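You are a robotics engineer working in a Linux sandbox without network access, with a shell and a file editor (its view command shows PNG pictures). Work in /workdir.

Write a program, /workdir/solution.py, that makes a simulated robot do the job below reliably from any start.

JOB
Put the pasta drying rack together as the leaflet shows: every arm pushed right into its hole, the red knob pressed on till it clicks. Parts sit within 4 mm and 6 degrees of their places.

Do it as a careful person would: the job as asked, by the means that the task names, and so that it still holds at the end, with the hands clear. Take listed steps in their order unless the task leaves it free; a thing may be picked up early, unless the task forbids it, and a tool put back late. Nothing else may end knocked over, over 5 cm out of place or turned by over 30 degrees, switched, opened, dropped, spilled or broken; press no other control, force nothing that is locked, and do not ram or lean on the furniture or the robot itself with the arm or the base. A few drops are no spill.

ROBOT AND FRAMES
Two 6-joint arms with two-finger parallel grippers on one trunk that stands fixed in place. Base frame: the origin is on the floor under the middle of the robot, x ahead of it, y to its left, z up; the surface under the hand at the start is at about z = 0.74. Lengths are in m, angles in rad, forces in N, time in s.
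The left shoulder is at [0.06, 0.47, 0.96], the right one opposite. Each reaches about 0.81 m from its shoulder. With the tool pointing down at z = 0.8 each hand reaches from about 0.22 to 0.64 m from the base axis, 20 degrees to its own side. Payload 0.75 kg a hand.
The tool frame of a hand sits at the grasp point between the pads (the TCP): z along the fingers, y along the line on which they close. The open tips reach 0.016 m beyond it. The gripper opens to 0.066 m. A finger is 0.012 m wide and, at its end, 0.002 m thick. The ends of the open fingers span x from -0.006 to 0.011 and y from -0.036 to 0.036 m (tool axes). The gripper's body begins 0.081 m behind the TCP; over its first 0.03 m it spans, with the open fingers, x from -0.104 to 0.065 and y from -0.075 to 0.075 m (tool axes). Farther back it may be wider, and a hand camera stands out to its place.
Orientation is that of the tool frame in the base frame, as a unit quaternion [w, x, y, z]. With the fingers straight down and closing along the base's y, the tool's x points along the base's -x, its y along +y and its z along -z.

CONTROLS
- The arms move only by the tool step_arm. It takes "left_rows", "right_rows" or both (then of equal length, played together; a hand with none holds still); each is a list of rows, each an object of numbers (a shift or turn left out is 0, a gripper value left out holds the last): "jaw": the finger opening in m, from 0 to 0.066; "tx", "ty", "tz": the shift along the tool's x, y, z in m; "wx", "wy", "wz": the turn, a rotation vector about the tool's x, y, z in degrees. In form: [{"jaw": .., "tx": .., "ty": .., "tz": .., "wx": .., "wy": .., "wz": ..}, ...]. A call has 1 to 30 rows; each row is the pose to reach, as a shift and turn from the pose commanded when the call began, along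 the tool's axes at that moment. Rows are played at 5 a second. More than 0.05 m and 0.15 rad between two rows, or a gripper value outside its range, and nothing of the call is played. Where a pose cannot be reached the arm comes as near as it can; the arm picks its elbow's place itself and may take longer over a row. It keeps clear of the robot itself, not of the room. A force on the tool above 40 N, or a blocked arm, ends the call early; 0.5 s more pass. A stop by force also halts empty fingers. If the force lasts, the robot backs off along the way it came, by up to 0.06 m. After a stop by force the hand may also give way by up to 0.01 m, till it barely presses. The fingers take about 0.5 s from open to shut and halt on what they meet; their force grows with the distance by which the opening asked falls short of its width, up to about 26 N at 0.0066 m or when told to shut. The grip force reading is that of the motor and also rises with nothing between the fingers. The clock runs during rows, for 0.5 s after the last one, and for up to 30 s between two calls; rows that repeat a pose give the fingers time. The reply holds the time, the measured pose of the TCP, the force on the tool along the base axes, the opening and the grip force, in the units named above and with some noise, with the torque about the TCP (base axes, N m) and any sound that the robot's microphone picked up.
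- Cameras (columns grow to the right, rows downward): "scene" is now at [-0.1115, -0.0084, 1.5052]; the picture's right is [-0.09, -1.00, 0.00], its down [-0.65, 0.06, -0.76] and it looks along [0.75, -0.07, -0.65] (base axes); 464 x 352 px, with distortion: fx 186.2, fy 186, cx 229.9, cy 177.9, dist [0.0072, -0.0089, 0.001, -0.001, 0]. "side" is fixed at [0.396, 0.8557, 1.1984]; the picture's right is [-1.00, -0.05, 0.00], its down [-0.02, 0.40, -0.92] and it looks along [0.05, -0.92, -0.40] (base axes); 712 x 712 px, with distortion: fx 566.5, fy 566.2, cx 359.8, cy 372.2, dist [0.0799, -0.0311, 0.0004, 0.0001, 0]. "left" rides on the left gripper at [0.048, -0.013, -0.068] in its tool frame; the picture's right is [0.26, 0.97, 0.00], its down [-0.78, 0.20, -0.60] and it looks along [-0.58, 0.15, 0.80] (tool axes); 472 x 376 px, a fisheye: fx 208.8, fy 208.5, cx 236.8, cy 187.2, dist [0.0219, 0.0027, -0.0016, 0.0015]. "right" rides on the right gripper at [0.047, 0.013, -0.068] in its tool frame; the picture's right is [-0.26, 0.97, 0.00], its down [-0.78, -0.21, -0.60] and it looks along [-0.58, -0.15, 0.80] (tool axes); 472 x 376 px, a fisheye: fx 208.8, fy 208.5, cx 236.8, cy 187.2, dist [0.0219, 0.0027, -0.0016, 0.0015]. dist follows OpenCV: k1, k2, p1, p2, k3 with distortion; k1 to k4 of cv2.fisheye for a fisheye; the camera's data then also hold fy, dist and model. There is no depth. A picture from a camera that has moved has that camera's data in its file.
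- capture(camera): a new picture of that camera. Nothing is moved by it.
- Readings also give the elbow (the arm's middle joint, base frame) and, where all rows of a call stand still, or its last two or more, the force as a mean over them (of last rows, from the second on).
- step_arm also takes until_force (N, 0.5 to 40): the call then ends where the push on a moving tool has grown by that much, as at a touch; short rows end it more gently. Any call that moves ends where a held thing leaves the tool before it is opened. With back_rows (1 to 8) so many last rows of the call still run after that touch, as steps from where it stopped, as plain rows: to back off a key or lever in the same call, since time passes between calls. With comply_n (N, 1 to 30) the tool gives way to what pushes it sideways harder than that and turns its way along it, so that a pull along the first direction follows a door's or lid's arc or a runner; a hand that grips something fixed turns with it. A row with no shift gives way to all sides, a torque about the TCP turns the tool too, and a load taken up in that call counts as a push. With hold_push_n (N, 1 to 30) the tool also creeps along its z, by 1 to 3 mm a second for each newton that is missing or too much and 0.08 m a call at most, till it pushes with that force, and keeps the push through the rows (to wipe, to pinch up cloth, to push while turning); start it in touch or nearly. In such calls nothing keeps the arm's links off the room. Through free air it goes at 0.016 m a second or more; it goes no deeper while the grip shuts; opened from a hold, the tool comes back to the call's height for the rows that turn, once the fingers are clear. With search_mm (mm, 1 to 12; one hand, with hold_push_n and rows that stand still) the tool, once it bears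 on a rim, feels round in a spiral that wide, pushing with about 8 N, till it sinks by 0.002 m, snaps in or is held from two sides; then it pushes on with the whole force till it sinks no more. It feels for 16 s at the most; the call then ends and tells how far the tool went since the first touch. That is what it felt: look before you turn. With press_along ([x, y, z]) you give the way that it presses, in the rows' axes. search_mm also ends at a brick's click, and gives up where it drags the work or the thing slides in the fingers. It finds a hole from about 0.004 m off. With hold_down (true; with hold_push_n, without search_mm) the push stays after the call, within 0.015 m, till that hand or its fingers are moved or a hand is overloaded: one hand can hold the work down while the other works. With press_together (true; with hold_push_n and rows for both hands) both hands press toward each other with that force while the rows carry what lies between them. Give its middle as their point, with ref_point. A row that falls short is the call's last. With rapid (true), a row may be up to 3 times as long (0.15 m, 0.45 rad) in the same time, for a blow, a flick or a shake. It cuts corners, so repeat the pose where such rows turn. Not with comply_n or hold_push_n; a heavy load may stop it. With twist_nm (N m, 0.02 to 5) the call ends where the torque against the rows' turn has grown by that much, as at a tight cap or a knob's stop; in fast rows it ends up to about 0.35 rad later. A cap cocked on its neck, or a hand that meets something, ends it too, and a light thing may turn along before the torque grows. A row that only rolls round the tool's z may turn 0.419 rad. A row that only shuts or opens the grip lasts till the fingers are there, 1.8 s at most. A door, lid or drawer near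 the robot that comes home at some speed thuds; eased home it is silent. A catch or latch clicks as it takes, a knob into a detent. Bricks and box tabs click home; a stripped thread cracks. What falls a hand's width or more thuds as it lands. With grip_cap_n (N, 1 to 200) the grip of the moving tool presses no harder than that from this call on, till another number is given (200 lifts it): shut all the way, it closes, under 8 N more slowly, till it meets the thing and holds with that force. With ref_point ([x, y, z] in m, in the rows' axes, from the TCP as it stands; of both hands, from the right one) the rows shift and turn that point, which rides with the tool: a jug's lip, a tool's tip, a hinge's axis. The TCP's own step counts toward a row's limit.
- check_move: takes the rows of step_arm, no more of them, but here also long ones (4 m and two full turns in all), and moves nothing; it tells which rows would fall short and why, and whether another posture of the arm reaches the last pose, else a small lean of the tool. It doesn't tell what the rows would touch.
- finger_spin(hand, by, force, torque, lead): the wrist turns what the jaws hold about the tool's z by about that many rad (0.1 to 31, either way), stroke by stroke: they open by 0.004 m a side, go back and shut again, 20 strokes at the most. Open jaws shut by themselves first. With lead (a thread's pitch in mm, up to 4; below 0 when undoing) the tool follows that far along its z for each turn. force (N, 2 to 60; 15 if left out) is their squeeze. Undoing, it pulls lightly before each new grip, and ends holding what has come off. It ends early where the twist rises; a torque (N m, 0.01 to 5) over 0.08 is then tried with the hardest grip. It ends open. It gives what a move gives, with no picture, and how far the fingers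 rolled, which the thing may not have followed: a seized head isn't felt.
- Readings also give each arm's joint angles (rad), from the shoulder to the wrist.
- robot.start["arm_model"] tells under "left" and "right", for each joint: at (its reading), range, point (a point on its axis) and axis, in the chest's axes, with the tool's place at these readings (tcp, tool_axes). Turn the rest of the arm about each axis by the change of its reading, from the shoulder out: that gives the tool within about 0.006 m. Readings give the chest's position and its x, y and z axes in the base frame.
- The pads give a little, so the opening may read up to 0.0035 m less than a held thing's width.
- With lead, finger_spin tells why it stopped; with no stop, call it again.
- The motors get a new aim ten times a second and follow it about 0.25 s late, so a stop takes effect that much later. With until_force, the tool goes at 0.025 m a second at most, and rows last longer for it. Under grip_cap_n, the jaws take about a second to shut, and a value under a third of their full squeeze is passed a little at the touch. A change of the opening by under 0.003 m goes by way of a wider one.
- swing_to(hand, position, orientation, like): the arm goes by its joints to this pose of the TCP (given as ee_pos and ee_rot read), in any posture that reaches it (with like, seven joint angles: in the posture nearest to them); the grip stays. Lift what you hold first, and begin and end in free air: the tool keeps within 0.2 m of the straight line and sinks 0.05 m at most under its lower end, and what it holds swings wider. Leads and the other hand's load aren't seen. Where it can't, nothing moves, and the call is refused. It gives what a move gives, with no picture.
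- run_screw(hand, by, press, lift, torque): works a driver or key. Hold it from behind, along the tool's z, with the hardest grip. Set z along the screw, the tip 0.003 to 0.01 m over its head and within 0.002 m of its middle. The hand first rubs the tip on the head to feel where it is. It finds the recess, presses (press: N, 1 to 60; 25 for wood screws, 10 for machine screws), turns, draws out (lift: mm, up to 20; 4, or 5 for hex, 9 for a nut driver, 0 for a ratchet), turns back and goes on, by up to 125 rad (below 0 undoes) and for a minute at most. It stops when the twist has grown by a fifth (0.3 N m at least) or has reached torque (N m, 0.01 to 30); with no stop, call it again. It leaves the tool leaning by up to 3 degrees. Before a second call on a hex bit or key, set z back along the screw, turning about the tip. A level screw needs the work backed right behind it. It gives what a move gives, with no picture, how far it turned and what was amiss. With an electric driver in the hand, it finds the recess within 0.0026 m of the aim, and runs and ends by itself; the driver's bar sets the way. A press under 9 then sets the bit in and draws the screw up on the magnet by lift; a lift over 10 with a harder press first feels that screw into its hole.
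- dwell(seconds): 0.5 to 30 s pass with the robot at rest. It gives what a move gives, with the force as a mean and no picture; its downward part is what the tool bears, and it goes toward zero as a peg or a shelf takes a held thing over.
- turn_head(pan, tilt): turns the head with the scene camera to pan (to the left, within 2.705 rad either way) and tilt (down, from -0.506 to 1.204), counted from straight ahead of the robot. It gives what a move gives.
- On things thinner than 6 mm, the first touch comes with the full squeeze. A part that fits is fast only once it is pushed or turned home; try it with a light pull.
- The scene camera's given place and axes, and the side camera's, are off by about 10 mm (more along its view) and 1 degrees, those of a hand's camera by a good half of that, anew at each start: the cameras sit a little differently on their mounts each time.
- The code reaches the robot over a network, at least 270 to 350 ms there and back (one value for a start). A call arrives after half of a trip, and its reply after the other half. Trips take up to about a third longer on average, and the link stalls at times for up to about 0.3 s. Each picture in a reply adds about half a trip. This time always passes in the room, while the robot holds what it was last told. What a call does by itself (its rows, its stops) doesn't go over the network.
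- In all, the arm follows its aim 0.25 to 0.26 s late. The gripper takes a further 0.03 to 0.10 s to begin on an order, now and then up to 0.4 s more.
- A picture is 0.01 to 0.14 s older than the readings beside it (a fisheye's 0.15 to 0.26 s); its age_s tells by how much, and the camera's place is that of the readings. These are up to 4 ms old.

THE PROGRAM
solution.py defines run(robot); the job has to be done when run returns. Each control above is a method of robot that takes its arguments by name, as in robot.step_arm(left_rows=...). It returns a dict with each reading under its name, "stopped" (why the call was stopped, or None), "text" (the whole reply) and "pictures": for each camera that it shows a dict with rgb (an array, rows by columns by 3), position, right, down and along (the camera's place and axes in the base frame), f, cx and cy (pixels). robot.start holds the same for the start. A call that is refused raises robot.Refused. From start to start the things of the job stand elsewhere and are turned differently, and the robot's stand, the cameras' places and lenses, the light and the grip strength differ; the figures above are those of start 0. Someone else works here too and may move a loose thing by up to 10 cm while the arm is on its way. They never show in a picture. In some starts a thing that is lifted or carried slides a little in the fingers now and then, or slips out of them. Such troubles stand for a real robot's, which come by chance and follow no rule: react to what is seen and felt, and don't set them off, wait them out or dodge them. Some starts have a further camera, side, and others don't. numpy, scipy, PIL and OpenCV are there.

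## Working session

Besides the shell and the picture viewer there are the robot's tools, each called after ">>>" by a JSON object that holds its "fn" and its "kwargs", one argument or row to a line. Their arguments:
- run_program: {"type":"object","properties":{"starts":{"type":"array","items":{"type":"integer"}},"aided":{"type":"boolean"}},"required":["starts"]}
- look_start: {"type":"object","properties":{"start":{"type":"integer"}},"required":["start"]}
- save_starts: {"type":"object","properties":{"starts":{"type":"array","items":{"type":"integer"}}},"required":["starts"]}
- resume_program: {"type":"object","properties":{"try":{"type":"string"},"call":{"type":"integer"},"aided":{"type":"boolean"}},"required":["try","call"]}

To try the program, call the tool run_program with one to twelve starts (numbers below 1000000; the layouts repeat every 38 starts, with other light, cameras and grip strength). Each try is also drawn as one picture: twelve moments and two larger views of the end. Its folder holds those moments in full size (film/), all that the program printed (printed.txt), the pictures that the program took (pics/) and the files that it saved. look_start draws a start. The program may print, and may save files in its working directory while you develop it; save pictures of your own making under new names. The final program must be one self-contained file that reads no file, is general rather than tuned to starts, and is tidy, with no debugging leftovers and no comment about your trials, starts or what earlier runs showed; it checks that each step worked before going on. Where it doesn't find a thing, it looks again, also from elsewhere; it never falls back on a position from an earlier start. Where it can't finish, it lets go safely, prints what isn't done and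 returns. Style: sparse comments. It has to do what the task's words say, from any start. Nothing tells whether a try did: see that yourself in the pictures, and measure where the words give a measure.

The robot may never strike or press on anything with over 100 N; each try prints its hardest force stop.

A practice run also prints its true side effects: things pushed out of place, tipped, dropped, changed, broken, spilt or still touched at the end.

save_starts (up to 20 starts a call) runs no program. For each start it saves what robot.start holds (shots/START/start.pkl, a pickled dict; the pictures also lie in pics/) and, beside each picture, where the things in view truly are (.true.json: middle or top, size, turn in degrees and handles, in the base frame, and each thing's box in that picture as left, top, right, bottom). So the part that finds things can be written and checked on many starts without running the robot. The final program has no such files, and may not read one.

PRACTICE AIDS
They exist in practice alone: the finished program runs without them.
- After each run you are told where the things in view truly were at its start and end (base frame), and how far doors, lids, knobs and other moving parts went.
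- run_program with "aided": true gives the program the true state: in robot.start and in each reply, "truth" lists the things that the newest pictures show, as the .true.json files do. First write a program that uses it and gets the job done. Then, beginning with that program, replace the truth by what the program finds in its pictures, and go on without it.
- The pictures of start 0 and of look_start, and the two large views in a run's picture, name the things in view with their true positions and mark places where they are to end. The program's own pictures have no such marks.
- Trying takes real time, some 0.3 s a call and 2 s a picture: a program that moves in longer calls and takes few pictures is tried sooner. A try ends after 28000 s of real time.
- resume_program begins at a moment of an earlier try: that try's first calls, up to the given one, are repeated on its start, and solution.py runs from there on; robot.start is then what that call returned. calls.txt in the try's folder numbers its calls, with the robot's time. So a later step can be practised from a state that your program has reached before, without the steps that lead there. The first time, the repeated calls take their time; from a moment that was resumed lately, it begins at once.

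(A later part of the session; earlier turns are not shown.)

```bash
cd /workdir && sed -n 296,416p src/g_job.py; cat src/z_run.py; cat exp/far.py; cat tmp/r8.py
```

```text
            self.let_go(arm, part)
            raise Trouble(f"the fingers missed the {part.name}")
        return frame(-Y * apply(held, G[:3, 3] * Z)[1]) @ held

    def fetch(self, arm, part, spot, holes):
        self.tried.append(spot.pose[:3, 3])
        cost, T, G, q = self.plan(arm, part, spot, holes)
        above = [arm.trace([T @ G @ frame(-Z * 0.07), frame(Z * up) @ T @ G @ frame(-Z * back)], q)
                 for up, back in ((0.05, 0.1), (0.02, 0.1), (0.02, 0.07))]
        arm.travel(next((path[-1] for path in above if path is not None), q), part.jaw)
        for k in range(1 if part is DOWEL else 3):
            seen = self.recognise(arm.look(), part, T)
            if k and norm(gap(T, seen)[3:]) < 0.2:
                break
            if part is DOWEL and seen[2, 3] < BOARD_TOP + 0.011:
                part, holes = STRAY, []
            if part is not STRAY and norm((seen - T)[:2, 3]) < 0.018:
                self.correct((seen - T)[:3, 3] * [1, 1, 0], seen[:3, 3], 0.25)
            self.bodies[spot.name] = placed(seen, part.balls)
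            cost, T, G, q = self.plan(arm, part, Spot(spot.name, seen), holes)
            if cost > 50:
                raise Trouble(f"the {part.name} is out of reach")
            arm.travel(q, part.jaw)
        arm.held = self.close_on(arm, part, part.loose_shape, T, G)
        arm.part, arm.origin = part, arm.pose @ arm.held
        self.vacated += [frame(arm.origin[:3, 3], aim(heading(arm.origin[:, 2]), 0))] * (part is DOWEL)
        del self.bodies[spot.name]
        self.tried.pop()
        if part is POST and T[2, 2] < 0.9 and cost > MAKESHIFT - 3:
            self.drag(arm)
            raise Trouble("the post lies too far off")
        arm.slide(frame(Z * 0.05) @ arm.pose, step=0.006)
        felt(arm)

    def drag(self, arm):
        """Draws the fallen post over the table toward the shoulder, as far as the way is clear."""
        way = unit((arm.shoulder - arm.pose[:3, 3]) * [1, 1, 0])
        poses = [frame(way * d + Z * 0.001) @ arm.pose for d in np.arange(0, 0.125, 0.01)]
        q = arm.trace(poses, arm.q)
        if q is not None:
            room = self.room(arm, q, arm.width, arm.load)
            arm.slide(poses[np.cumprod(room[1:] > room[0] - 0.003).sum()], step=0.005, free=False)
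        self.let_go(arm, POST)

    def fetch_any(self, part, holes):
        spot = min(self.candidates(part), key=lambda spot: self.failures(spot.pose))
        cost, arm = cheapest((self.plan(arm, part, spot, holes)[0], arm) for arm in self.arms)
        if cost > 50:
            self.tried.append(spot.pose[:3, 3])
            raise Trouble(f"the {part.name} is out of reach")
        self.fetch(arm, part, spot, holes)
        return arm

    def let_go(self, arm, part):
        arm.slide(arm.pose, free=False)
        arm.part = None
        arm.grip(part.width + 0.007)
        arm.grip(part.jaw)
        arm.slide(arm.pose @ frame(-Z * 0.05))

    def free_rests(self, arm):
        """Poses of the hand, with costs, that lay its dowel in a rest. One that hangs swings level as it lands."""
        held = swung(arm.held, min(120 * DEG - np.arccos(arm.held[2, 2]), 0))
        G = inv(held)
        G = frame(-Z * (G[2, 3] - np.clip(G[2, 3], -0.025, 0.025))) @ turn(-Z * heading(G[:, 2])) @ G
        rests = [(0, T) for T in self.vacated] + [(2, board @ rest) for board, _ in self.slabs[1:] for rest in RESTS]
        costs, rests = zip(*[(cost, T @ end) for cost, T in rests for end in (np.eye(4), DOWN)])
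        loose = np.vstack([NOTHING] + [balls for name, balls in self.bodies.items() if "arm" in name])
        room = spacing(np.array([placed(T, DOWEL.balls) for T in rests]), loose).min(1)
        return [T @ G for T in rests], costs + 200 * (0.02 - room).clip(0)

    def berths(self, arm):
        """Poses of the hand, with their costs, that lay its knob on the open table so that it can be taken properly."""
        reach, apart = (norm((FIELD - p)[..., :2], axis=2) for p in (arm.shoulder, self.foot[:3, 3]))
        cost = np.abs(reach - 0.44) + 6 * (0.07 - self.scene.open_table()).clip(0)
        cost += 3 * (0.24 - apart).clip(0) + 0.2 * apart
        place = FIELD.reshape(-1, 3)[cost.argmin()] + Z * (TABLE + 0.018)
        poses = [frame(place, R) @ frame(-arm.held[:3, 3]) for R in FROM_ABOVE]
        axes = np.array([(T @ arm.held)[:3, 2] for T in poses])
        ease = arm.ease([[frame(place, aim(heading(-axis), 55 * DEG, np.pi))] for axis in axes])[1]
        return poses, 4 * np.abs(axes[:, 2] - 0.33) + 20 * (axes[:, 2] - 0.5).clip(0) - 3 * ease.clip(-0.3)

    def put_back(self, arm):
        with suppress(Unseen):
            felt(arm)
        if arm.part is POST:
            poses, cost = [arm.origin @ inv(arm.held)], 0
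        else:
            poses, cost = self.berths(arm) if arm.part is KNOB else self.free_rests(arm)
        lift = 0.05 if arm.part is POST else 0.09
        q, ease = arm.ease([[frame(Z * up) @ T for up in (lift, 0.002)] for T in poses])
        room = self.room(arm, q[:, 1], arm.part.jaw, ignore=("other arm",))
        k = np.argmin(cost - 2 * ease + 200 * (0.004 - room).clip(0) + 100 * (ease < 0.02))
        if ease[k] < 0:
            raise Trouble(f"the {arm.part.name} can't be put back")
        arm.travel(q[k, 0])
        arm.settle(frame(Z * 0.022) @ poses[k], 0.002)
        arm.slide(frame(Z * 0.002) @ poses[k], step=0.004, free=False)
        self.let_go(arm, arm.part)

    # -------------------------------------------------------- the steps

    def bring(self, arm, holes, see, side, elevation, distance):
        """Sets up the other hand to watch, then carries the held part to the hole."""
        watcher, part = self.other(arm), arm.part
        seen = site = None
        for _ in range(4):
            options = holes()
            cost, q = self.entries(arm, part, inv(arm.held), options)
            k = cost.argmin()
            if cost[k] > 50:
                raise Stuck(f"the {part.name} can't be brought to its hole like this")
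            H = options[k][1]
            if seen is not None and norm(gap(H, before)[:3]) < 0.015 and norm(gap(H, before)[3:]) < 0.3:
                break
            before, hand = H, arm.forward(q[k, 0])
            target = apply(H, -Z * 0.025) + Z * 0.02 if part is DOWEL else H[:3, 3]
            self.watch(watcher, target, heading(hand[:3, 2]) + side * watcher.flip[1], elevation, distance,
                       np.vstack(arm.body(q[k], arm.width, arm.load)))
            site, seen = see(watcher)
        arm.travel(q[k, 0])
def run(robot):
    job = Job(robot)
    agenda = job.agenda()
    try:
        for name in list(agenda):
            job.attempt(agenda[name])
            del agenda[name]
        print("The rack is put together.")
    except Trouble as trouble:
        print(f"Stopped because {trouble}. Not done: {', '.join(agenda)}.")
    try:
        job.attempt(job.stand_clear)
    except Trouble as trouble:
        print(f"The hands aren't clear because {trouble}.")
# post only, then lay the knob down in a random stance, then set it; the click is ignored on some starts
import zlib
def main(r):
    j=Job(r); rng=np.random.default_rng(zlib.crc32(r.start['pictures']['scene']['rgb'].tobytes()))
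    for s in list(j.agenda().values())[:3]: j.attempt(s)
    goal=np.array([rng.uniform(.615,.637),rng.uniform(-.015,.015),FOOT_TOP]); ways=np.linspace(j.foot[:3,3],goal,8)
    if spacing(np.c_[ways,np.zeros(8)][None],j.known()).min()>.105:
        for _ in range(2):
            if norm(goal-j.foot[:3,3])>.012:
                try: j.draw_foot((goal-j.foot[:3,3])*[1,1,0])
                except Trouble as t: j.recover(t)
                j.survey()
        say('FAR',goal,tr('rack foot'))
    j.attempt(j.set_post); say('FAR after',tr('rack foot'))
    j.survey()
    if tr('top knob')[0][2]<10:
        tilt=rng.choice([70,103,103,140]); way=rng.uniform(0,360); say('LAY',tilt,way)
        def berths(arm):
            place=np.r_[arm.origin[:2,3],TABLE+.018]
            room=j.scene.open_table(); cost=norm((FIELD-place)[...,:2],axis=2)+6*(0.05-room).clip(0)+3*(norm((FIELD-arm.shoulder)[...,:2],axis=2)-rng.uniform(.5,.62)).clip(0)
            place=FIELD.reshape(-1,3)[cost.argmin()]+Z*(TABLE+.02)
            poses=[frame(place,R)@frame(-arm.held[:3,3]) for R in FROM_ABOVE+[aim(*a) for a in lattice(range(0,360,15),(35,),(0,180))*DEG]]
            axes=np.array([(T@arm.held)[:3,2] for T in poses]); want=aim(way*DEG,(tilt-90)*DEG)[:,2]
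            return poses,6*np.abs(axes[:,2]-want[2])-3*axes@want
        def lay():
            j.survey(); arm=j.holder() or j.fetch_any(KNOB,j.crowns()); j.berths=berths; j.put_back(arm); del j.berths
        j.attempt(lay)
    if 0:
        say('DEAF'); call=j.call
        def deaf(name,**k):
            o=call(name,**k); j.snaps=0; return o
        j.call=deaf
    j.attempt(j.set_knob); j.attempt(j.stand_clear); j.overview(); say('FINAL',tr('top knob'),tr('rack post'))
exec(open('/workdir/tools/dv.py').read())
arm=Chain('right')
for x in (0.58,0.6,0.62,0.64,0.66):
  foot=np.array([x,0,FOOT_TOP]); shift=np.array([0.47-x,0,0]); out=[]
  for pitch in (65,55,45,40,35):
    row=[]
    for swerve in (0,):
        R = aim(heading(foot - arm.shoulder) + swerve * DEG, pitch * DEG)
        T = frame(foot - Z * 0.009, R) @ frame([-PAD[0], 0, -0.016])
        q, ease = arm.ease([[frame(s) @ T for s in (Z * 0.06, Z * 0, shift / 2, shift, shift + Z * 0.04)]])
        B=arm.body(q[0],0); out.append('%d: %.2f q%s low %.3f'%(pitch,ease[0],q[0,1,[1,2,4]].round(2),(B[1,16:,2]-B[1,16:,3]).min()))
  print(x,' | '.join(out))
```

```bash
cd /workdir && cat src/d_arm.py src/e_rig.py
```

```text
# ---------------------------------------------------------------- arm geometry and path planning

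SHOULDER = np.array([0.06, -0.47, 0.96])
UPPER, FORE, HAND, BEND = 0.30594, 0.3, 0.2, 0.1974
LOW = np.array([-3.054, -1.815, 0.035, -3.054, -1.833, -3.054])
HIGH = np.array([3.054, 1.2217, 3.107, 3.054, 2.199, 3.054])

# Bodies are sets of balls: x, y, z, radius.
FINGER = np.array([[3, 2, 11, 6], [3, 4, 0, 9], [3, 7, -13, 13], [-7, 11, -28, 13], [14, 11, -28, 13],
                   [-10, 15, -42, 15], [18, 15, -42, 15], [3, 18, -62, 22]]) / 1000
PALM = np.array([[x, y, -85, 20] for x in (-11, 17) for y in (-60, -30, 0, 30, 60)]
                + [[56, 13, -80, 14], [-4, 0, -110, 32], [0, 0, -145, 37], [0, 0, -175, 35], [0, 0, -200, 35],
                   [-80, 0, -112, 30], [-45, 0, -120, 20]]) / 1000
NOTHING = np.zeros((0, 4))


def rod(a, b, r):
    n = int(norm(np.subtract(b, a)) / max(1.2 * r, 0.015)) + 2
    return np.c_[np.linspace(a, b, n), np.full(n, r)]


def placed(T, balls):
    return np.c_[apply(T, balls[:, :3]), balls[:, 3]]


def shell(balls):
    """Points on the skin of the balls."""
    return (balls[:, None, :3] + balls[:, None, 3:] * unit(lattice(*[(-1, 0, 1)] * 3))).reshape(-1, 3)


RAILS = np.vstack([rod([-0.135, y, 0.009], [0.028, y, 0.009], 0.008) for y in (-0.047, 0.047)])


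def spin(axis, angles):
    return rot(np.outer(angles, axis))


class Chain:
    """Kinematics of one arm, for many postures at once; the left arm mirrors the right."""

    def __init__(self, side):
        self.flip = np.array([1, -1.0 if side == "left" else 1, 1])
        self.shoulder = SHOULDER * self.flip

    def links(self, q):
        q = np.atleast_2d(q)
        base = spin(Z, q[:, 0])
        elbow = SHOULDER + (base @ spin(Y, q[:, 1] + BEND))[..., 2] * UPPER
        fore = base @ spin(Y, q[:, 1] + q[:, 2])
        wrist = elbow + fore[..., 2] * FORE
        R = fore @ spin(Z, q[:, 3]) @ spin(Y, q[:, 4]) @ spin(Z, q[:, 5])
        T = np.tile(np.eye(4), (len(q), 1, 1))
        T[:, :3, :3], T[:, :3, 3] = R * np.outer(self.flip, self.flip), (wrist + R[..., 2] * HAND) * self.flip
        return elbow * self.flip, wrist * self.flip, T

    def forward(self, q):
        T = self.links(q)[2]
        return T if np.ndim(q) == 2 else T[0]

    def inverse(self, T):
        """Both wrist solutions for each pose, and their margin to the limits (below 0: out of reach)."""
        T = np.reshape(T, (-1, 4, 4))
        R = T[:, :3, :3] * np.outer(self.flip, self.flip)
        w = T[:, :3, 3] * self.flip - R[..., 2] * HAND - SHOULDER
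        reach = norm(w, axis=1)
        d = np.clip(reach, 0.05, UPPER + FORE - 1e-6)
        yaw, lean = np.arctan2(w[:, 1], w[:, 0]), np.arctan2(norm(w[:, :2], axis=1), w[:, 2])
        upper = lean - np.arccos((UPPER ** 2 + d * d - FORE ** 2) / (2 * UPPER * d))
        fore = lean + np.arccos((FORE ** 2 + d * d - UPPER ** 2) / (2 * FORE * d))
        W = (spin(Z, yaw) @ spin(Y, fore)).transpose(0, 2, 1) @ R
        q = np.stack([np.c_[yaw, upper - BEND, fore - upper + BEND, np.arctan2(s * W[:, 1, 2], s * W[:, 0, 2]),
                            s * np.arccos(np.clip(W[:, 2, 2], -1, 1)), np.arctan2(s * W[:, 2, 1], -s * W[:, 2, 0])]
                      for s in (1, -1)], 1)
        margin = np.minimum(np.minimum(q - LOW, HIGH - q).min(2), 6 * (UPPER + FORE - reach)[:, None])
        return q, margin

    def trace(self, poses, q):
        """The postures that lead on from q through the poses; None if the arm can't follow."""
        path = []
        for options, margin in zip(*self.inverse(np.array(poses))):
            k = np.abs(options - q).max(1).argmin()
            if margin[k] < 0 or np.abs(options[k] - q).max() > 1.7:
                return None
            q = options[k]
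            path.append(q)

    def ease(self, tracks, branch=0):
        """Postures along each track of poses, and how easily the arm follows it (below 0: it can't)."""
        q, margin = self.inverse(np.array(tracks))
        q = q[:, branch].reshape(len(tracks), -1, 6)
        margin = np.minimum(margin[:, branch].reshape(q.shape[:2]), np.abs(q[..., 4]) - 0.15).min(1)
        return q, np.clip(1.3 - np.abs(np.diff(q, axis=1, prepend=q[:, :1])).max((1, 2)), None, margin.clip(None, 0.35))

    def body(self, q, width, load=NOTHING):
        """Balls of fingers, load, palm and arm, in that order, for each posture."""
        elbow, wrist, T = self.links(q)
        finger = FINGER + [0, width / 2, 0, 0]
        hand = np.vstack([finger, finger * [1, -1, 1, 1], load, PALM * np.r_[self.flip, 1]])
        centres = hand[:, :3] @ T[:, :3, :3].transpose(0, 2, 1) + T[:, None, :3, 3]
        arm = [wrist + (elbow - wrist) * t for t in np.linspace(0.13, 1, 7)] + [(elbow + self.shoulder) / 2]
        radii = np.r_[hand[:, 3], [0.036] * 6, 0.05, 0.05]
        centres = np.concatenate([centres, np.stack(arm, 1)], 1)
        return np.concatenate([centres, np.broadcast_to(radii[:, None], centres.shape[:2] + (1,))], 2)


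def spacing(bodies, balls):
    """For each ball of each body, the room to the nearest of the other balls."""
    if not len(balls):
        return np.ones(bodies.shape[:2])
    P, C, r = np.float32(bodies[..., :3].reshape(-1, 3)), np.float32(balls[:, :3]), np.float32(balls[:, 3])
    near = [(np.sqrt(np.maximum((p * p).sum(1)[:, None] - 2 * p @ C.T + (C * C).sum(1), 0)) - r).min(1)
            for p in np.array_split(P, len(P) // 4000 + 1)]
    return np.concatenate(near).reshape(bodies.shape[:2]) - bodies[..., 3]


def steps(a, b, size=0.06):
    n = int(np.abs((b - a) * [1, 1, 1, 0.55, 0.55, 0.45]).max() / size) + 1
    return a + np.outer(np.arange(1, n + 1) / n, b - a)


# Ways out of a tight place: a shift, and how far back along the tool.
DETOURS = [(Z * up, back) for up, back in ((0.06, 0), (0, 0.06), (0.06, 0.06), (0.15, 0.03), (0.1, 0.12), (0.25, 0.1))]
SIDESTEPS = [(Q[:3, 0] * 0.05 + Z * up, 0) for Q in QUARTERS for up in (0, 0.12)]


def find_path(chain, start, goal, room, detours=DETOURS):
    """Via postures from start to goal that keep clear of everything; room rates postures."""
    rng = np.random.default_rng(1)
    ends = room(np.array([start, goal]))
    nodes = [start, goal]
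    for q in (start, goal):
        T = chain.forward(q)
        for shift, back in detours:
            lifted = chain.trace([frame(shift * t) @ T @ frame(-Z * back * t) for t in (0.3, 0.6, 1)], q)
            nodes += [] if lifted is None else [lifted[-1]]
    mixes = start + np.outer(rng.random(60), goal - start) + rng.normal([0, -0.35, 0, 0, 0, 0], 0.3, (60, 6))
    mixes = np.clip(mixes, LOW + 0.1, HIGH - 0.1)
    nodes = np.vstack([nodes, mixes[room(mixes) > 0.05][:16]])
    cost = norm((nodes[:, None] - nodes) * [1, 1, 1, 0.3, 0.4, 0.2], axis=2) + 0.05
    checked = set()
    while True:
        total, before = dijkstra(np.where(np.isfinite(cost), cost, 0), indices=0, return_predecessors=True)
        if not np.isfinite(total[1]):
            return find_path(chain, start, goal, room, DETOURS + SIDESTEPS) if detours is DETOURS else None
        route = [1]
        while route[0]:
            route.insert(0, before[route[0]])
        fresh = [edge for edge in zip(route, route[1:]) if edge not in checked]
        if not fresh:
            return nodes[route]
        for a, b in fresh:
            path = steps(nodes[a], nodes[b], 0.025)
            free, tips = room(path), chain.forward(path)[:, :3, 3]
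            away = norm(tips[:, None] - chain.forward(nodes[:2])[:, :3, 3], axis=2)
            needed = np.minimum((ends - 0.004 + 0.1 * away).min(1), 0.015)
            wanted = np.minimum((ends + 0.4 * away).min(1), 0.05)
            cost[a, b] += np.inf if (free < needed).any() else 12 * np.maximum(wanted - free, 0).sum()
            checked.add((a, b))


# ---------------------------------------------------------------- driving the robot

OPEN = 0.066


class Trouble(Exception):
    """A step didn't work."""


class Unseen(Trouble):
    """A thing wasn't where it was looked for."""


class Stuck(Trouble):
    """The held part has to be put down and taken anew."""


def friction_band(chain, q):
    """How far each joint rests from its command after a move up, and after a move down."""
    elbow, wrist, T = chain.links(q)
    way = unit(wrist - chain.shoulder - np.outer(wrist[:, 2] - chain.shoulder[2], Z))
    e, w, t = (((p - chain.shoulder) * way).sum(1) for p in (elbow, wrist, T[:, :3, 3]))
    a, b = (e + w + t)[:, None] / 3, ((w + t) / 2 - e)[:, None]
    up = np.array([-2.9, -0.4, -4, -2.6, -3, -2.3]) + a * [0, 14, 0, 0, 0, 0] + b * [0, 0, 19, 0, 0, 0]
    down = np.array([2.7, 0.5, 3.3, 0.7, 4, 1]) + a * [0, 85, 0, 0, 0, 0] + b * [0, 0, 39, 0, 0, 0]
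    return up / 1000, down / 1000


def straight(A, B, step=0.01):
    x = gap(A, B)
    n = int(max(norm(x[:3]) / step, norm(x[3:]) / (5 * step))) + 1
    return [A @ twist(x * (k + 1) / n) for k in range(n)]


class Arm(Chain):
    """Poses and postures have the readings' error taken out; only command and orders are in the robot's terms."""

    def __init__(self, rig, side):
        super().__init__(side)
        self.rig, self.side = rig, side
        self.error, self.bias = np.zeros(6), np.zeros(6)
        self.command = self.pose
        self.mount = self.camera_fix = None
        self.part = self.held = self.origin = None

    def reading(self, name):
        return self.rig.state[f"{self.side}_{name}"]

    @property
    def q(self):
        return np.delete(self.reading("joint angles"), 2) + self.error

    @property
    def correction(self):
        return self.forward(self.q) @ inv(self.forward(self.q - self.error))

    @property
    def pose(self):
        R = Rotation.from_quat(np.roll(self.reading("ee_rot"), -1)).as_matrix()
        return self.correction @ frame(self.reading("ee_pos"), R)

    @property
    def width(self):
        return self.reading("width")

    @property
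    def load(self):
        return placed(self.held, self.part.balls) if self.part else NOTHING

    def balls(self):
        return self.body(self.q, self.width, self.load)[0]

    def play(self, poses, jaw=None, **options):
        rows = []
        for T in poses:
            rows += straight(rows[-1] if rows else self.command, T, 0.028)
        for k in range(0, len(rows), 30):
            shifts = [gap(self.command, T) * np.repeat([1, 1 / DEG], 3) for T in rows[k:k + 30]]
            shifts = [dict(zip(("tx", "ty", "tz", "wx", "wy", "wz"), x.tolist())) for x in shifts]
            shifts = shifts if jaw is None else [dict(x, jaw=jaw) for x in shifts]
            reply = self.rig.call("step_arm", **{self.side + "_rows": shifts}, **options)
            self.command = rows[k:k + 30][-1]
            if reply["stopped"]:
                self.resync()
                raise Trouble(f"the {self.side} arm was stopped: {reply['stopped']}")

    def lead(self, path, before):
        """The commands that bring the joints to the postures of path in spite of friction and sag."""
        way = np.clip(np.diff(path, axis=0, prepend=before[None]) / 0.001, -1, 1)
        up, down = friction_band(self, path)
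        return path - (up + down) / 2 - way * (up - down) / 2 - self.bias - self.error

    def exact_q(self):
        path = self.trace([self.pose], self.q)
        return self.q if path is None else path[0]

    def learn(self, q):
        miss = self.exact_q() - q
        if np.abs(miss).max() < 0.1:
            self.bias = np.clip(self.bias + 0.6 * np.clip(miss, -0.02, 0.02), -0.04, 0.04)

    def swing(self, q):
        order = self.lead(q[None], self.q)[0]
        T = self.forward(order)
        reply = self.rig.call("swing_to", hand=self.side, position=T[:3, 3].tolist(),
                              orientation=np.roll(Rotation.from_matrix(T[:3, :3]).as_quat(), 1).tolist(),
                              like=np.insert(order, 2, 0).tolist())
        self.command = T
        return reply

    def resync(self):
        try:
            self.swing(self.q)
        except Trouble:
            self.command = inv(self.correction) @ self.pose

    def slide(self, *poses, step=0.01, free=True, **options):
        """Straight from where the hand is through the poses; free: nothing is touched at the end."""
        line_up = [self.pose]
        for T in poses:
            line_up += straight(line_up[-1], T, step)
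        path = self.trace(line_up[1:], self.q)
        if path is None:
            raise Trouble(f"the {self.side} arm can't reach")
        self.play(self.forward(self.lead(path, self.exact_q())), **options)
        if free:
            self.learn(path[-1])

    def settle(self, T, tolerance=0.001, tries=4):
        for _ in range(tries):
            x = gap(self.pose, T)
            if norm(x[:3]) < tolerance and norm(x[3:]) < 15 * tolerance:
                break
            self.slide(T)

    def touch(self, T):
        """Goes toward T as far as the fingertips can."""
        with suppress(Trouble):
            self.slide(T, step=0.004, free=False, until_force=12)

    def glide(self, q, **options):
        self.play(self.forward(self.lead(steps(self.q, q), self.q)), **options)

    def rise(self, height=1.1):
        """Lifts the hand by the shoulder, which takes it straight up at first."""
        path = self.q - np.outer(np.arange(0, 1, 0.02), np.eye(6)[1])
        self.glide(path[np.argmax(self.forward(path)[:, 2, 3] > height)])

    def nudge(self, *shifts, **options):
        """Small moves on from the present command, with the slack of joints that turn back taken up first."""
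        q = self.exact_q()
        path, order = self.trace([frame(shift) @ self.pose for shift in shifts], q), self.trace([self.command], q)
        if path is None or order is None:
            raise Trouble(f"the {self.side} arm can't reach")
        orders, order = [], order[0]
        for before, goal in zip([q, *path], path):
            way = np.sign(goal - before) * (np.abs(goal - before) > 0.0015)
            order = order + goal - before
            order = order + way * (way * (self.lead(goal[None], before)[0] - order) - 0.004).clip(0)
            orders.append(order)
        self.play(self.forward(np.array(orders)), **options)

    def stages(self, a, b):
        """Splits a joint move so that the tool runs nearly straight in each part."""
        tips = self.forward(np.linspace(a, b, 9))[:, :3, 3]
        if norm(tips - np.linspace(tips[0], tips[-1], 9), axis=1).max() < 0.035 and np.abs(b - a).max() < 2:
            return [b]
        return self.stages(a, (a + b) / 2) + self.stages((a + b) / 2, b)

    def elbow_room(self, q, width=OPEN):
        return spacing(self.body(q, width, self.load), self.rig.other(self).balls()).min()

    def sweep(self, q):
        """One joint move. With the post on an outstretched arm it goes slowly, or its inertia would read as a blow."""
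        reply = None
        if self.part is not POST or min(self.q[2], q[2]) > 1.25:
            with suppress(Trouble):
                reply = self.swing(q)
        if reply is None:
            self.glide(q)
        if reply and reply["stopped"] or np.abs(self.q - q).max() > 0.25:
            self.resync()
            raise Trouble(f"the {self.side} arm was stopped on its way")

    def travel(self, goal, jaw=None):
        width = max(self.width, jaw or 0)
        route = find_path(self, self.q, goal, lambda q: self.rig.room(self, q, width, self.load))
        if route is None or self.elbow_room(goal, width) < -0.003:
            raise Trouble(f"no clear way for the {self.side} arm")
        for a, b in zip(route, route[1:]):
            for q in self.stages(a, b):
                self.sweep(q)
        self.learn(goal)
        if jaw is not None and abs(jaw - self.width) > 0.002:
            self.grip(jaw)

    def grip(self, jaw, force=200):
        self.play([self.command] * 2, min(jaw, OPEN), grip_cap_n=force)

    def clasp(self, width, gently):
        """Shuts with full force; gently at first, where a jolt could topple something."""
        self.grip(width + 0.007)
        if gently:
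            self.grip(0, 4)
        before = self.reading("grasp_force")
        self.grip(0)
        if gently and self.reading("grasp_force") < before + 3:
            self.grip(width + 0.004)
            self.grip(0)

    def look(self):
        view = View(self.rig.picture(self.side))
        view.pose = self.correction @ view.pose @ self.camera_fix
        view.tool = view.pose @ inv(self.mount)
        return view.without(finger_hulls(view.tool, self.width))

    def calibrate(self):
        """Finds how the camera truly sits on the hand from the outline of the open fingers."""
        view = View(self.rig.picture(self.side))
        fit = view.search(fingers_shape(self.width), self.pose, spread(0.006, 0.008, view.eye(self.pose)), 4000)
        if fit.share < 0.65:
            return False
        self.mount = inv(fit.pose) @ view.pose
        self.camera_fix = inv(view.pose) @ self.pose @ self.mount
        return True


class Rig:
    def __init__(self, robot):
        self.robot, self.state = robot, robot.start
        self.left, self.right = Arm(self, "left"), Arm(self, "right")
        self.arms = self.left, self.right
        self.bodies, self.slabs, self.snaps = {}, [], 0

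    def call(self, name, **arguments):
        try:
            reply = getattr(self.robot, name)(**arguments)
        except self.robot.Refused as refusal:
            raise Trouble(f"{name} was refused: {refusal}")
        self.snaps += any(word in str(reply.get("heard")) for word in ("snap", "click"))
        if "left_ee_pos" in reply:
            self.state = reply
        return reply

    def picture(self, camera):
        return self.call("capture", camera=camera)["pictures"][camera]

    def other(self, arm):
        return self.left if arm is self.right else self.right

    def room(self, arm, q, width, load=NOTHING, ignore=()):
        """How clear the arm is of the table, the things and the other arm in each posture."""
        bodies = arm.body(q, width, load)
        things = [balls for name, balls in self.bodies.items() if name not in ignore]
        things += [] if "other arm" in ignore else [self.other(arm).balls()]
        x, z, r = bodies[..., 0], bodies[..., 2], bodies[..., 3]
        room = np.minimum(spacing(bodies, np.vstack(things + [NOTHING])), z - r - TABLE)
        for T, half in self.slabs:
            P = apply(inv(T), bodies[..., :3])
            outside = np.dstack([np.abs(P[..., :2]) - half, P[..., 2]])
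            room = np.minimum(room, norm(outside.clip(0), axis=2) - r)
        trunk = np.maximum(x - 0.17, z - 0.92) - r
        return np.minimum(room, trunk).min(1)
```

```bash
cd /workdir && cat src/f_joint.py src/a_geo.py; cat exp/dev.py
```

```text
# ---------------------------------------------------------------- fitting one part into another

@dataclass(eq=False)
class Part:
    name: str
    shape: object
    loose_shape: object  # where it lies ready
    lead_shape: object  # what shows of it from the side while it is held
    sunk_shape: object  # and once it is in its hole
    balls: np.ndarray
    width: float
    jaw: float
    tip: np.ndarray  # the end that goes in first, with z pointing the way in
    depth: float
    slant: float  # how far askew it may enter
    slip: tuple  # how far it may shift and turn in the fingers, its axis being z and the jaws' line y


DOWN = turn(X * np.pi)
POST = Part("post", post_shape, post_shape, post_shape, partial(post_shape, tenon=False),
            balls=rod(Z * 0.02, Z * 0.228, 0.021), width=2 * POST_R, jaw=OPEN, tip=DOWN,
            depth=TENON_LENGTH, slant=1.8 * DEG, slip=([0.008, 0.001, 0.016], [0.02, 0.12, 0.04]))
DOWEL = Part("arm", dowel_shape, partial(dowel_shape, bright=-1), held_dowel_shape,
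             partial(dowel_shape, span=(-DOWEL_HALF, 0.043)),
             balls=rod(-Z * 0.069, Z * 0.069, 0.0065), width=2 * DOWEL_R, jaw=0.042, tip=frame(Z * DOWEL_HALF),
             depth=HOLE_DEPTH, slant=1.4 * DEG, slip=([0.002, 0.001, 0.01], [0.02, 0.05, 0.01]))
STRAY = replace(DOWEL, name="stray arm", loose_shape=dowel_shape, jaw=0.032)
KNOB = Part("knob", knob_shape, knob_shape, knob_shape, partial(knob_shape, peg=False),
            balls=np.array([[0, 0, 0, 0.0185], [0, 0, -0.022, 0.007]]), width=0.035, jaw=OPEN,
            tip=frame(Z * PEG_END) @ DOWN, depth=PEG_LENGTH, slant=2.5 * DEG,
            slip=([0.005, 0.001, 0.005], [0.15, 0.15, 0.01]))
DITHER = np.array([[0, 0], [0, 0], [1, 0], [-1, 0], [0, 1], [0, -1]]) * 0.0015


def locate(view, shape, T, cov, what, wide=False, others=()):
    """Fits the shape within cov of T; where that leaves doubt, also near the other poses, each with its cov."""
    fit = view.search(shape, T, cov) if wide else view.follow(shape, T, cov)
    for other in others:
        if fit.share < 0.72:
            other = view.search(shape, *other)
            fit = other if other.score > fit.score + 3 and other.share > fit.share + 0.16 else fit
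    if fit.share < 0.45 + 0.015 * fit.surprise:
        raise Unseen(f"the {what} wasn't seen where it should be")
    return fit


def in_fingers(T, shift, angle):
    """Covariance of the pose T in the hand, in its own axes, for a part that shifts and turns between the pads."""
    A = adjoint(inv(T) @ frame(PAD, between(Z, T[:3, 2])))
    return A @ spread(shift, angle) @ A.T


def swung(held, angle):
    return frame(PAD) @ turn(Y * angle) @ frame(-PAD) @ held


def felt(arm, wide=True):
    """Looks how the held part sits in the fingers, where it may have slid or swung."""
    view = arm.look()
    guess, cov = view.tool @ arm.held, in_fingers(arm.held, *arm.part.slip)
    swings = [swung(arm.held, angle) for angle in (0, 0.5, -0.4, 1, 1.5, 2)]
    others = [(view.tool @ T, in_fingers(T, *arm.part.slip) + in_fingers(T, [0.006, 0, 0.006], Y * 0.25))
              for T in swings]
    fit = locate(view, arm.part.shape, guess, cov if wide else cov / 3, "held " + arm.part.name, wide, others)
    arm.held = inv(view.tool) @ (fit.pose if arm.part is POST else respun(fit.pose, guess))
    return view, fit


def awkward(part, G):
    """Whether the hand, so placed on the part, would be in the way at the hole."""
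    if part is KNOB:
        return G[2, 2] > -0.47 or G[2, 0] > -0.3 or abs(G[2, 1]) > 0.22
    return part is STRAY or part is DOWEL and not 0.31 < G[2, 2] < 0.88


class Joint:
    """A held part on its way into a hole of the site, with the other hand looking on from the side."""

    def __init__(self, arm, watcher, shape, site, seen, hole):
        self.arm, self.watcher, self.part = arm, watcher, arm.part
        self.shape, self.seen, self.last, self.hole = shape, seen, seen, hole
        self.target, self.tip, self.snaps = site @ hole, arm.held @ arm.part.tip, arm.rig.snaps

    def offset(self):
        """The tip's pose in the hole's frame, by the arm's readings."""
        return inv(self.target) @ self.arm.pose @ self.tip

    def compare(self, view, site, part):
        """The tip's pose in the hole's frame as one picture shows it, and its covariance."""
        tip = part.pose @ self.part.tip
        offset = inv(site.pose @ self.hole) @ tip
        A, B, ray = adjoint(inv(tip) @ site.pose), adjoint(inv(self.part.tip)), np.r_[view.eye(tip), 0, 0, 0]
        cov = A @ inv(site.info) @ A.T + B @ inv(part.info) @ B.T
        cov += np.outer(ray, ray) * (0.003 * norm(ray) / self.part.width) ** 2
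        return offset if self.part is POST else respun(offset, np.eye(4)), cov + spread(0.0003, 0.004)

    def covering(self, T):
        return [shell(placed(T, self.part.balls))] + list(finger_hulls(T @ inv(self.arm.held), self.arm.width))

    def side_view(self):
        """The watcher's picture, the site in it, and where the readings put the part."""
        view = self.watcher.look()
        guess = self.seen @ self.hole @ self.offset() @ inv(self.part.tip)
        bare = view.without(self.covering(guess))
        shoved = [(self.last, spread(0.012, 0.05))]
        site = locate(bare, self.shape, self.last, spread(0.003, 0.025), "hole", others=shoved)
        self.last = site.pose
        return view, site, guess

    def own_view(self, view, part, offset, cov):
        guess, A = part.pose @ self.part.tip @ inv(offset) @ inv(self.hole), adjoint(self.hole)
        view, swing = view.without(self.covering(part.pose)[:1]), in_fingers(self.arm.held @ self.part.tip, 0, Y * 0.05)
        try:
            site = locate(view, self.shape, guess, A @ (cov + swing + spread(0.002, 0.02)) @ A.T, "hole")
        except Unseen:
            return []
        offset, cov = self.compare(view, site, part)
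        return [(offset, cov + swing)]

    def check_spiral(self, view, T):
        """The holes repeat along their spiral; only the tenon tells which turn of it the post's fit is on."""
        scores = {i: view.refine(post_shape, T @ SPIRAL[i], spread(0.002, 0.02)).score for i in range(-3, 4)}
        best = max(scores, key=lambda i: scores[i] + 3 * (i == 0))
        if best:
            self.arm.held, self.arm.origin = self.arm.held @ SPIRAL[best], self.arm.origin @ SPIRAL[best]
            raise Trouble("the post faces another way than it seemed to")

    def measure(self, wide=False):
        """Corrects the tip's place from both hands' pictures; tells whether all that should show it did."""
        arm, before = self.arm, self.arm.held
        own = felt(arm, wide) if wide or self.part is not POST else None
        if self.part is DOWEL and awkward(DOWEL, inv(arm.held)):
            raise Stuck("the arm has swung in the fingers")
        if wide or self.part is KNOB:
            self.tip = arm.held @ inv(before) @ self.tip
        view, site, guess = self.side_view()
        cov = spread(*((0.008, 0.04) if wide else (0.003, 0.025)), self.part.tip[:3, 3])
        cov += in_fingers(arm.held, 0, Y * (0.1 if wide else 0.02))
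        view = view if wide else view.without(self.covering(guess)[1:])
        part = locate(view, self.part.lead_shape, guess, cov, self.part.name, wide)
        if wide and self.part is POST:
            self.check_spiral(view, part.pose)
        estimates = [self.compare(view, site, part)]
        if self.part is not POST:
            estimates += self.own_view(*own, *estimates[0])
        self.seen, self.tip = site.pose, inv(arm.pose) @ self.target @ fuse(estimates)
        if self.part is DOWEL:
            # The hand's own camera can't tell how a dowel has swung between the pads.
            swing = rotvec(between(arm.held[:3, 2], arm.pose[:3, :3].T @ part.pose[:3, 2]))[1]
            arm.held = swung(arm.held, swing)
        return len(estimates) > 1 or self.part is POST

    def progress(self):
        """Where the tip is in the hole's frame, and how far the hole has given way."""
        view, site, T = self.side_view()
        if self.part is not DOWEL:
            cov = spread(0.003, 0.025, self.part.tip[:3, 3])
            T = locate(view.without(self.covering(T)[1:]), self.part.sunk_shape, T, cov, self.part.name).pose
        hole = site.pose @ self.hole
        return (inv(hole) @ T @ self.part.tip)[:3, 3], (inv(self.seen @ self.hole) @ hole)[2, 3]

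    def stand_off(self, distance):
        """Brings the tip before the hole, coming from behind so that no joint has slack on the way in."""
        self.arm.slide(*[self.target @ frame(-Z * d) @ inv(self.tip) for d in (distance + 0.007, distance)])

    def creep(self, aside, advance):
        x = self.offset()[:3, 3]
        self.arm.nudge(self.target[:3, :3] @ np.r_[0.8 * (aside - x[:2]) * (x[2] < -0.001), advance])

    def push(self, distance):
        n = int(abs(distance) / 0.004) + 1
        self.arm.nudge(*np.outer(np.arange(1, n + 1) / n, self.target[:3, 2] * distance))

    def back_off(self, distance):
        if self.offset()[2, 3] > -distance:
            self.push(-distance - self.offset()[2, 3])

    def align(self):
        for k in range(6):
            self.stand_off(0.013)
            sure = self.measure()
            x = gap(frame(-Z * 0.013), self.offset())
            if norm(x[:3]) < 0.005 and norm(x[3:]) < self.part.slant * (1 + k / 4) and (sure or k > 2):
                return
        raise Trouble(f"the {self.part.name} wouldn't line up")

    def try_hole(self, aside):
        self.align()
        for _ in range(7):
            x = self.offset()[:3, 3]
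            if x[2] > -0.005 and norm(x[:2] - aside) < 0.0007:
                break
            self.creep(aside, np.clip(0.6 * (-0.003 - x[2]), -0.003, 0.004))
        for _ in range(3):
            self.creep(aside, min(0.004, self.part.depth - 0.003 - self.offset()[2, 3]))
        tip = self.progress()[0]
        if 0.0025 < tip[2] <= 0.006:
            self.push(0.005)
            tip = self.progress()[0]
        return tip[2] if norm(tip[:2]) < 0.007 else 0

    def enter(self):
        """Gets the tip a little way into the hole, and tells how far."""
        try:
            self.measure(wide=True)
            for aside in DITHER:
                depth = self.try_hole(aside)
                if depth > 0.006:
                    return depth
                self.back_off(0.008)
            raise Trouble(f"the {self.part.name} wouldn't go in")
        except Trouble:
            self.back_off(0.03)
            raise

    def drive(self, depth):
        """Pushes the post on until it bottoms, and tells whether it is right in."""
        with suppress(Trouble):
            self.push(TENON_LENGTH - depth + 0.002)
            for _ in range(6):
                before, depth = depth, self.progress()[0][2]
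                if depth > TENON_LENGTH - 0.002 or depth < before + 0.0005:
                    break
                self.push(0.004)
        return depth > TENON_LENGTH - 0.004

    def stroke(self, depth):
        """Sends a dowel home with fingers that slide along it: held fast, it would wedge in the loose post."""
        self.arm.grip(0, 1)
        with suppress(Trouble):
            for _ in range(4):
                self.push(max(HOLE_DEPTH + 0.005 - depth, 0.006))
                (_, _, depth), give = self.progress()
                if depth > HOLE_DEPTH + 0.005 or give > 0.012 and depth > 0.015:
                    break

    def press(self):
        """Presses the knob on. It is fast if it clicks, or else if the post comes along at a light pull."""
        arm, rig = self.arm, self.arm.rig
        for force in (4, 8, 14, 22):
            if rig.snaps == self.snaps:
                rig.call("step_arm", **{arm.side + "_rows": [{}] * 10}, hold_push_n=force,
                         press_along=(-arm.pose[2, :3]).tolist())
        arm.resync()
        if rig.snaps > self.snaps:
            return True
        self.push(-0.011)
        (_, _, depth), give = self.progress()
        fast = depth > PEG_LENGTH - 0.004 and give < -0.003
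        self.push(0.001 - give if fast else -0.02)
        return fast


"""Puts the pasta drying rack together: post into foot, eight arms from the bottom up, knob on top."""
import copy
import itertools
from contextlib import suppress
from dataclasses import dataclass, replace
from functools import cached_property, partial

import cv2
import numpy as np
from numpy.linalg import inv, norm
from scipy.optimize import least_squares
from scipy.sparse.csgraph import dijkstra
from scipy.spatial.transform import Rotation

X, Y, Z = np.eye(3)
DEG = np.pi / 180


# ---------------------------------------------------------------- poses

def unit(v):
    v = np.asarray(v, float)
    return v / (norm(v, axis=-1, keepdims=True) + 1e-12)


def rot(v):
    return Rotation.from_rotvec(v).as_matrix()


def rotvec(T):
    return Rotation.from_matrix(T[:3, :3]).as_rotvec()


def frame(p=(0, 0, 0), R=np.eye(3)):
    T = np.eye(4)
    T[:3, :3], T[:3, 3] = R, p
    return T


def turn(v):
    return frame(R=rot(v))


def apply(T, P):
    return np.asarray(P) @ T[:3, :3].T + T[:3, 3]


def twist(x):
    return frame(x[:3], rot(x[3:]))


def gap(A, B):
    """The shift and turn, in A's axes, that take A to B."""
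    D = inv(A) @ B
    return np.r_[D[:3, 3], rotvec(D)]


def between(a, b):
    """The smallest rotation that takes direction a to b."""
    axis = np.cross(a, b)
    return rot(unit(axis) * np.arctan2(norm(axis), np.dot(a, b)))


def respun(T, like):
    """T, spun about its own z so that it lies as near as it can to like."""
    return frame(T[:3, 3], between(like[:3, 2], T[:3, 2]) @ like[:3, :3])


def adjoint(T):
    A = np.kron(np.eye(2), T[:3, :3])
    A[:3, 3:] = np.cross(T[:3, 3], T[:3, :3].T).T
    return A


def fuse(estimates):
    """The mean of poses that come with their covariances."""
    first = estimates[0][0]
    pull = sum(inv(cov) @ gap(first, T) for T, cov in estimates)
    return first @ twist(np.linalg.solve(sum(inv(cov) for _, cov in estimates), pull))


def heading(v):
    return np.arctan2(v[1], v[0])


def wrap(angle, period=2 * np.pi):
    return (angle + period / 2) % period - period / 2


def aim(azimuth, pitch, roll=0.0):
    """Tool axes: fingers toward azimuth, pitch below level; at roll 0 the camera is underneath."""
    return rot(Z * azimuth) @ rot(Y * (np.pi / 2 + pitch)) @ rot(Z * roll)


import pickle,time,traceback,sys
np.set_printoptions(precision=4, suppress=True, linewidth=200)
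class _Log:
    n=0; f=open('log.pkl','wb')
    def append(s,x): pickle.dump(x,s.f); s.f.flush(); s.n+=1
    def __len__(s): return s.n
SPENT={}; LOG=_Log(); NOTES=[]; DEV=open('dev.txt','w'); T0=time.time(); ROB=[None]; JOB=[None]
def say(*a): print('%4d'%(len(LOG)-1),*a,file=DEV,flush=True)
class Logged:
    def __init__(s,r):
        s._r=r; s.start=r.start; s.Refused=r.Refused; LOG.append(('start',{},r.start)); s.truth=r.start.get('truth') or []; ROB[0]=s; s.known={}; s.watch()
    def watch(s):
        for n in ('rack foot','rack post','top knob'):
            for t in s.thing(n):
                c=np.array(t['centre'])
                if n in s.known and norm(c-s.known[n])>0.02 and c[2]<0.88 and (n!='top knob' or c[2]<.78): say('MOVED',n,s.known[n],c,t['tilt'])
                s.known[n]=c
    def __getattr__(s,n):
        f=getattr(s._r,n)
        def g(**k):
            t0=time.time()
            try: o=f(**k); SPENT[n]=SPENT.get(n,0)+time.time()-t0
            except s.Refused as e: say("REFUSED",n,e); raise
            LOG.append((n,k,o))
            if o.get('pictures') and 'truth' in o: s.truth=o['truth']; s.watch()
            ex=[l for l in o['text'].split('\n') if not l.startswith(('t:','left_','right_','chest','head','taken','left joints allow','right joints allow','every row','stops so far'))]
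            if ex: say('NOTE',n,ex)
            return o
        return g
    def thing(s,n): return [t for t in s.truth if t['name']==n]
def mm(x): return (np.asarray(x)*np.repeat([1000,1/DEG],3)[:len(x)]).round(1)
def tr(n):
    return [(t['centre'],t['yaw'],t['tilt']) for t in ROB[0].thing(n) if n!='drying arm' or t['centre'][2]>.8]
def true_depths():
    r=ROB[0]; p=r.thing('rack post'); f=r.known.get('rack foot')
    if not p or f is None: return None
    c=np.array(p[0]['centre']); out={}
    for t in r.thing('drying arm'):
        d=np.array(t['centre'])
        if d[2]>.83:
            ax=c+(c-f)*[1,1,0]*(d[2]-c[2])/0.105; i=int(round((d[2]-0.8505)/0.01662)); out[i]=round(1000*(0.095-norm((d-ax)[:2])),1)
    return dict(sorted((k,float(v)) for k,v in out.items()))
def hook(cls,name,after=None,before=None):
    f=getattr(cls,name) if cls else globals()[name]
    def g(*a,**k):
        if before: before(*a,**k)
        o=f(*a,**k)
        if after: after(o,*a,**k)
        return o
    setattr(cls,name,g) if cls else globals().__setitem__(name,g)
_vi=View.__init__
def _init(s,*a,**k): _vi(s,*a,**k); s.call=len(LOG)-1
View.__init__=_init
def keep(view,shape,fit,tag): NOTES.append(dict(call=view.call,tag=tag,share=fit.share,T=fit.pose,cam=view.pose,uv=np.float32(view.project(apply(fit.pose,shape(view.eye(fit.pose))[:,:3])))))
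_loc=locate
def locate(view,shape,T,cov,what,wide=False,others=()):
    fit=view.search(shape,T,cov) if wide else view.follow(shape,T,cov)
    for o in others:
      if fit.share<0.72:
        f2=view.search(shape,*o)
        if f2.score>fit.score+3 and f2.share>fit.share+.16: say('   wider',what,'%.2f %.2f'%(fit.share,f2.share),'%.1f %.1f'%(fit.score,f2.score),mm(gap(T,f2.pose)),mm(gap(T,fit.pose))); fit=f2
    keep(view,shape,fit,what); NOTES[-1].update(prior=T,cov=cov,free=np.packbits(view.free>0.5))
    if wide or fit.share<0.6 or fit.surprise>6: say('   see',what,'%.2f %.0f'%(fit.share,fit.surprise),mm(gap(T,fit.pose)))
    class V:
        search=follow=staticmethod(lambda *a:fit)
    return _loc(V,shape,T,cov,what,wide)
hook(Joint,'compare',lambda o,s,v,a,b:say('     cmp %.2f %.2f'%(a.share,b.share),mm(gap(np.eye(4),o[0])),'sd',mm(np.sqrt(np.diag(o[1])))[:5],'read',mm(gap(np.eye(4),s.offset()))[:5]))
hook(Joint,'progress',lambda o,s:say('   progress',mm(np.array([o[0][2],o[1]])),mm(o[0][:2]),'%.0fN'%s.arm.reading('grasp_force'),true_depths() if s.part is DOWEL else tr({POST:'rack post',KNOB:'top knob'}[s.part]),[t[2] for t in tr('rack post')]))
hook(Joint,'creep',lambda o,s,*a:say('      creep',mm(s.offset()[:3,3])))
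hook(Job,'survey',lambda o,s:say('SURVEY t=%d real=%d'%(s.state['t'],time.time()-T0),'foot',s.foot[:2,3],tr('rack foot'),{p.name:len(v) for p,v in s.spots.items()},true_depths()))
hook(Job,'close_on',lambda o,s,arm,part,*a:say('  gripped',arm.side,part.name,arm.width,mm(gap(a[-1],inv(o)))))
hook(Job,'turn_rack',lambda o,s,a:say('  turned',s.rack[:2,3],'%.0f'%(heading(s.rack[:,0])/DEG),tr('rack post'),tr('rack foot')),lambda s,a:say('TURN %.0f'%(a/DEG),'%.0f'%(heading(s.rack[:,0])/DEG),tr('rack post')))
hook(Job,'register',lambda o,s:say('  errors',[(a.error/DEG).round(1) for a in s.arms],s.skew))
hook(Job,'work_place',lambda o,s:say('  place',o[:2],s.foot[:2,3]))
hook(Job,'see_foot',lambda o,s,*a:say('    foot',o[0][:2,3],'%.0f'%(heading(o[0][:,0])/DEG),tr('rack foot')))
_ls=least_squares
def least_squares(*a,**k):
    f=_ls(*a,**k); say('  misfit max %.1f rms %.2f'%(np.abs(f.fun).max(),np.sqrt((f.fun**2).mean()))); return f
def _g(o,s,arm,i): say('  gauge',i,'%.1f'%(1000*o[0]),true_depths())
hook(Job,'gauge',_g)
hook(Job,'seek',lambda o,s,n:(n!='foot' or s.pan) and say('  seek',n,len(o)))
hook(Job,'recognise',lambda o,s,v,p,T:p is KNOB and say('  knob seen',o[:3,3],'tilt %.0f head %.0f'%(np.arccos(o[2,2])/DEG,heading(o[:,2])/DEG),tr('top knob')))
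hook(Joint,'press',lambda o,s:say('  pressed',o,tr('top knob')))
def loose(): return [(t['name'][-4:],t['centre'],t['yaw']) for t in ROB[0].truth if t['name'] in('drying arm','rack post') and t['centre'][2]<.8 and not .7685<t['centre'][2]<.7715]
hook(Job,'put_back',lambda o,s,a:say('PUT BACK'))
hook(Job,'survey',lambda o,s:(s.spots[STRAY] or loose()) and say('  STRAYS',[(x.pose[:2,3].round(3).tolist(),round(heading(x.pose[:,2])/DEG)) for x in s.spots[STRAY]],loose()))
hook(Job,'recover',None,lambda s,t:(say('TROUBLE',repr(sys.exc_info()[1]),[(f.name,f.lineno) for f in traceback.extract_tb(sys.exc_info()[2])][1:])))
def _a(s,step):
    JOB[0]=s; name=getattr(step,'func',step).__name__; a=getattr(step,'args',()); say('STEP',name,a)
    st={k:v for k,v in s.__dict__.items() if k in KEEP}; st['arms']=[{k:v for k,v in arm.__dict__.items() if k in('command','bias','error','mount','camera_fix')} for arm in s.arms]
    STATES[len(LOG)-1]=pickle.dumps((name,a,st))
STATES={}; KEEP=('skew','foot','rack','count','tried','pan')
hook(Job,'attempt',None,_a)
main=run
def run(robot):
    try: main(Logged(robot))
    except Exception: say(traceback.format_exc()); print('CRASH',repr(sys.exc_info()[1]))
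    finally:
        say('END real=%d'%(time.time()-T0),{k:int(v) for k,v in SPENT.items()}); pickle.dump(NOTES,open('notes.pkl','wb')); pickle.dump(STATES,open('states.pkl','wb'))
```

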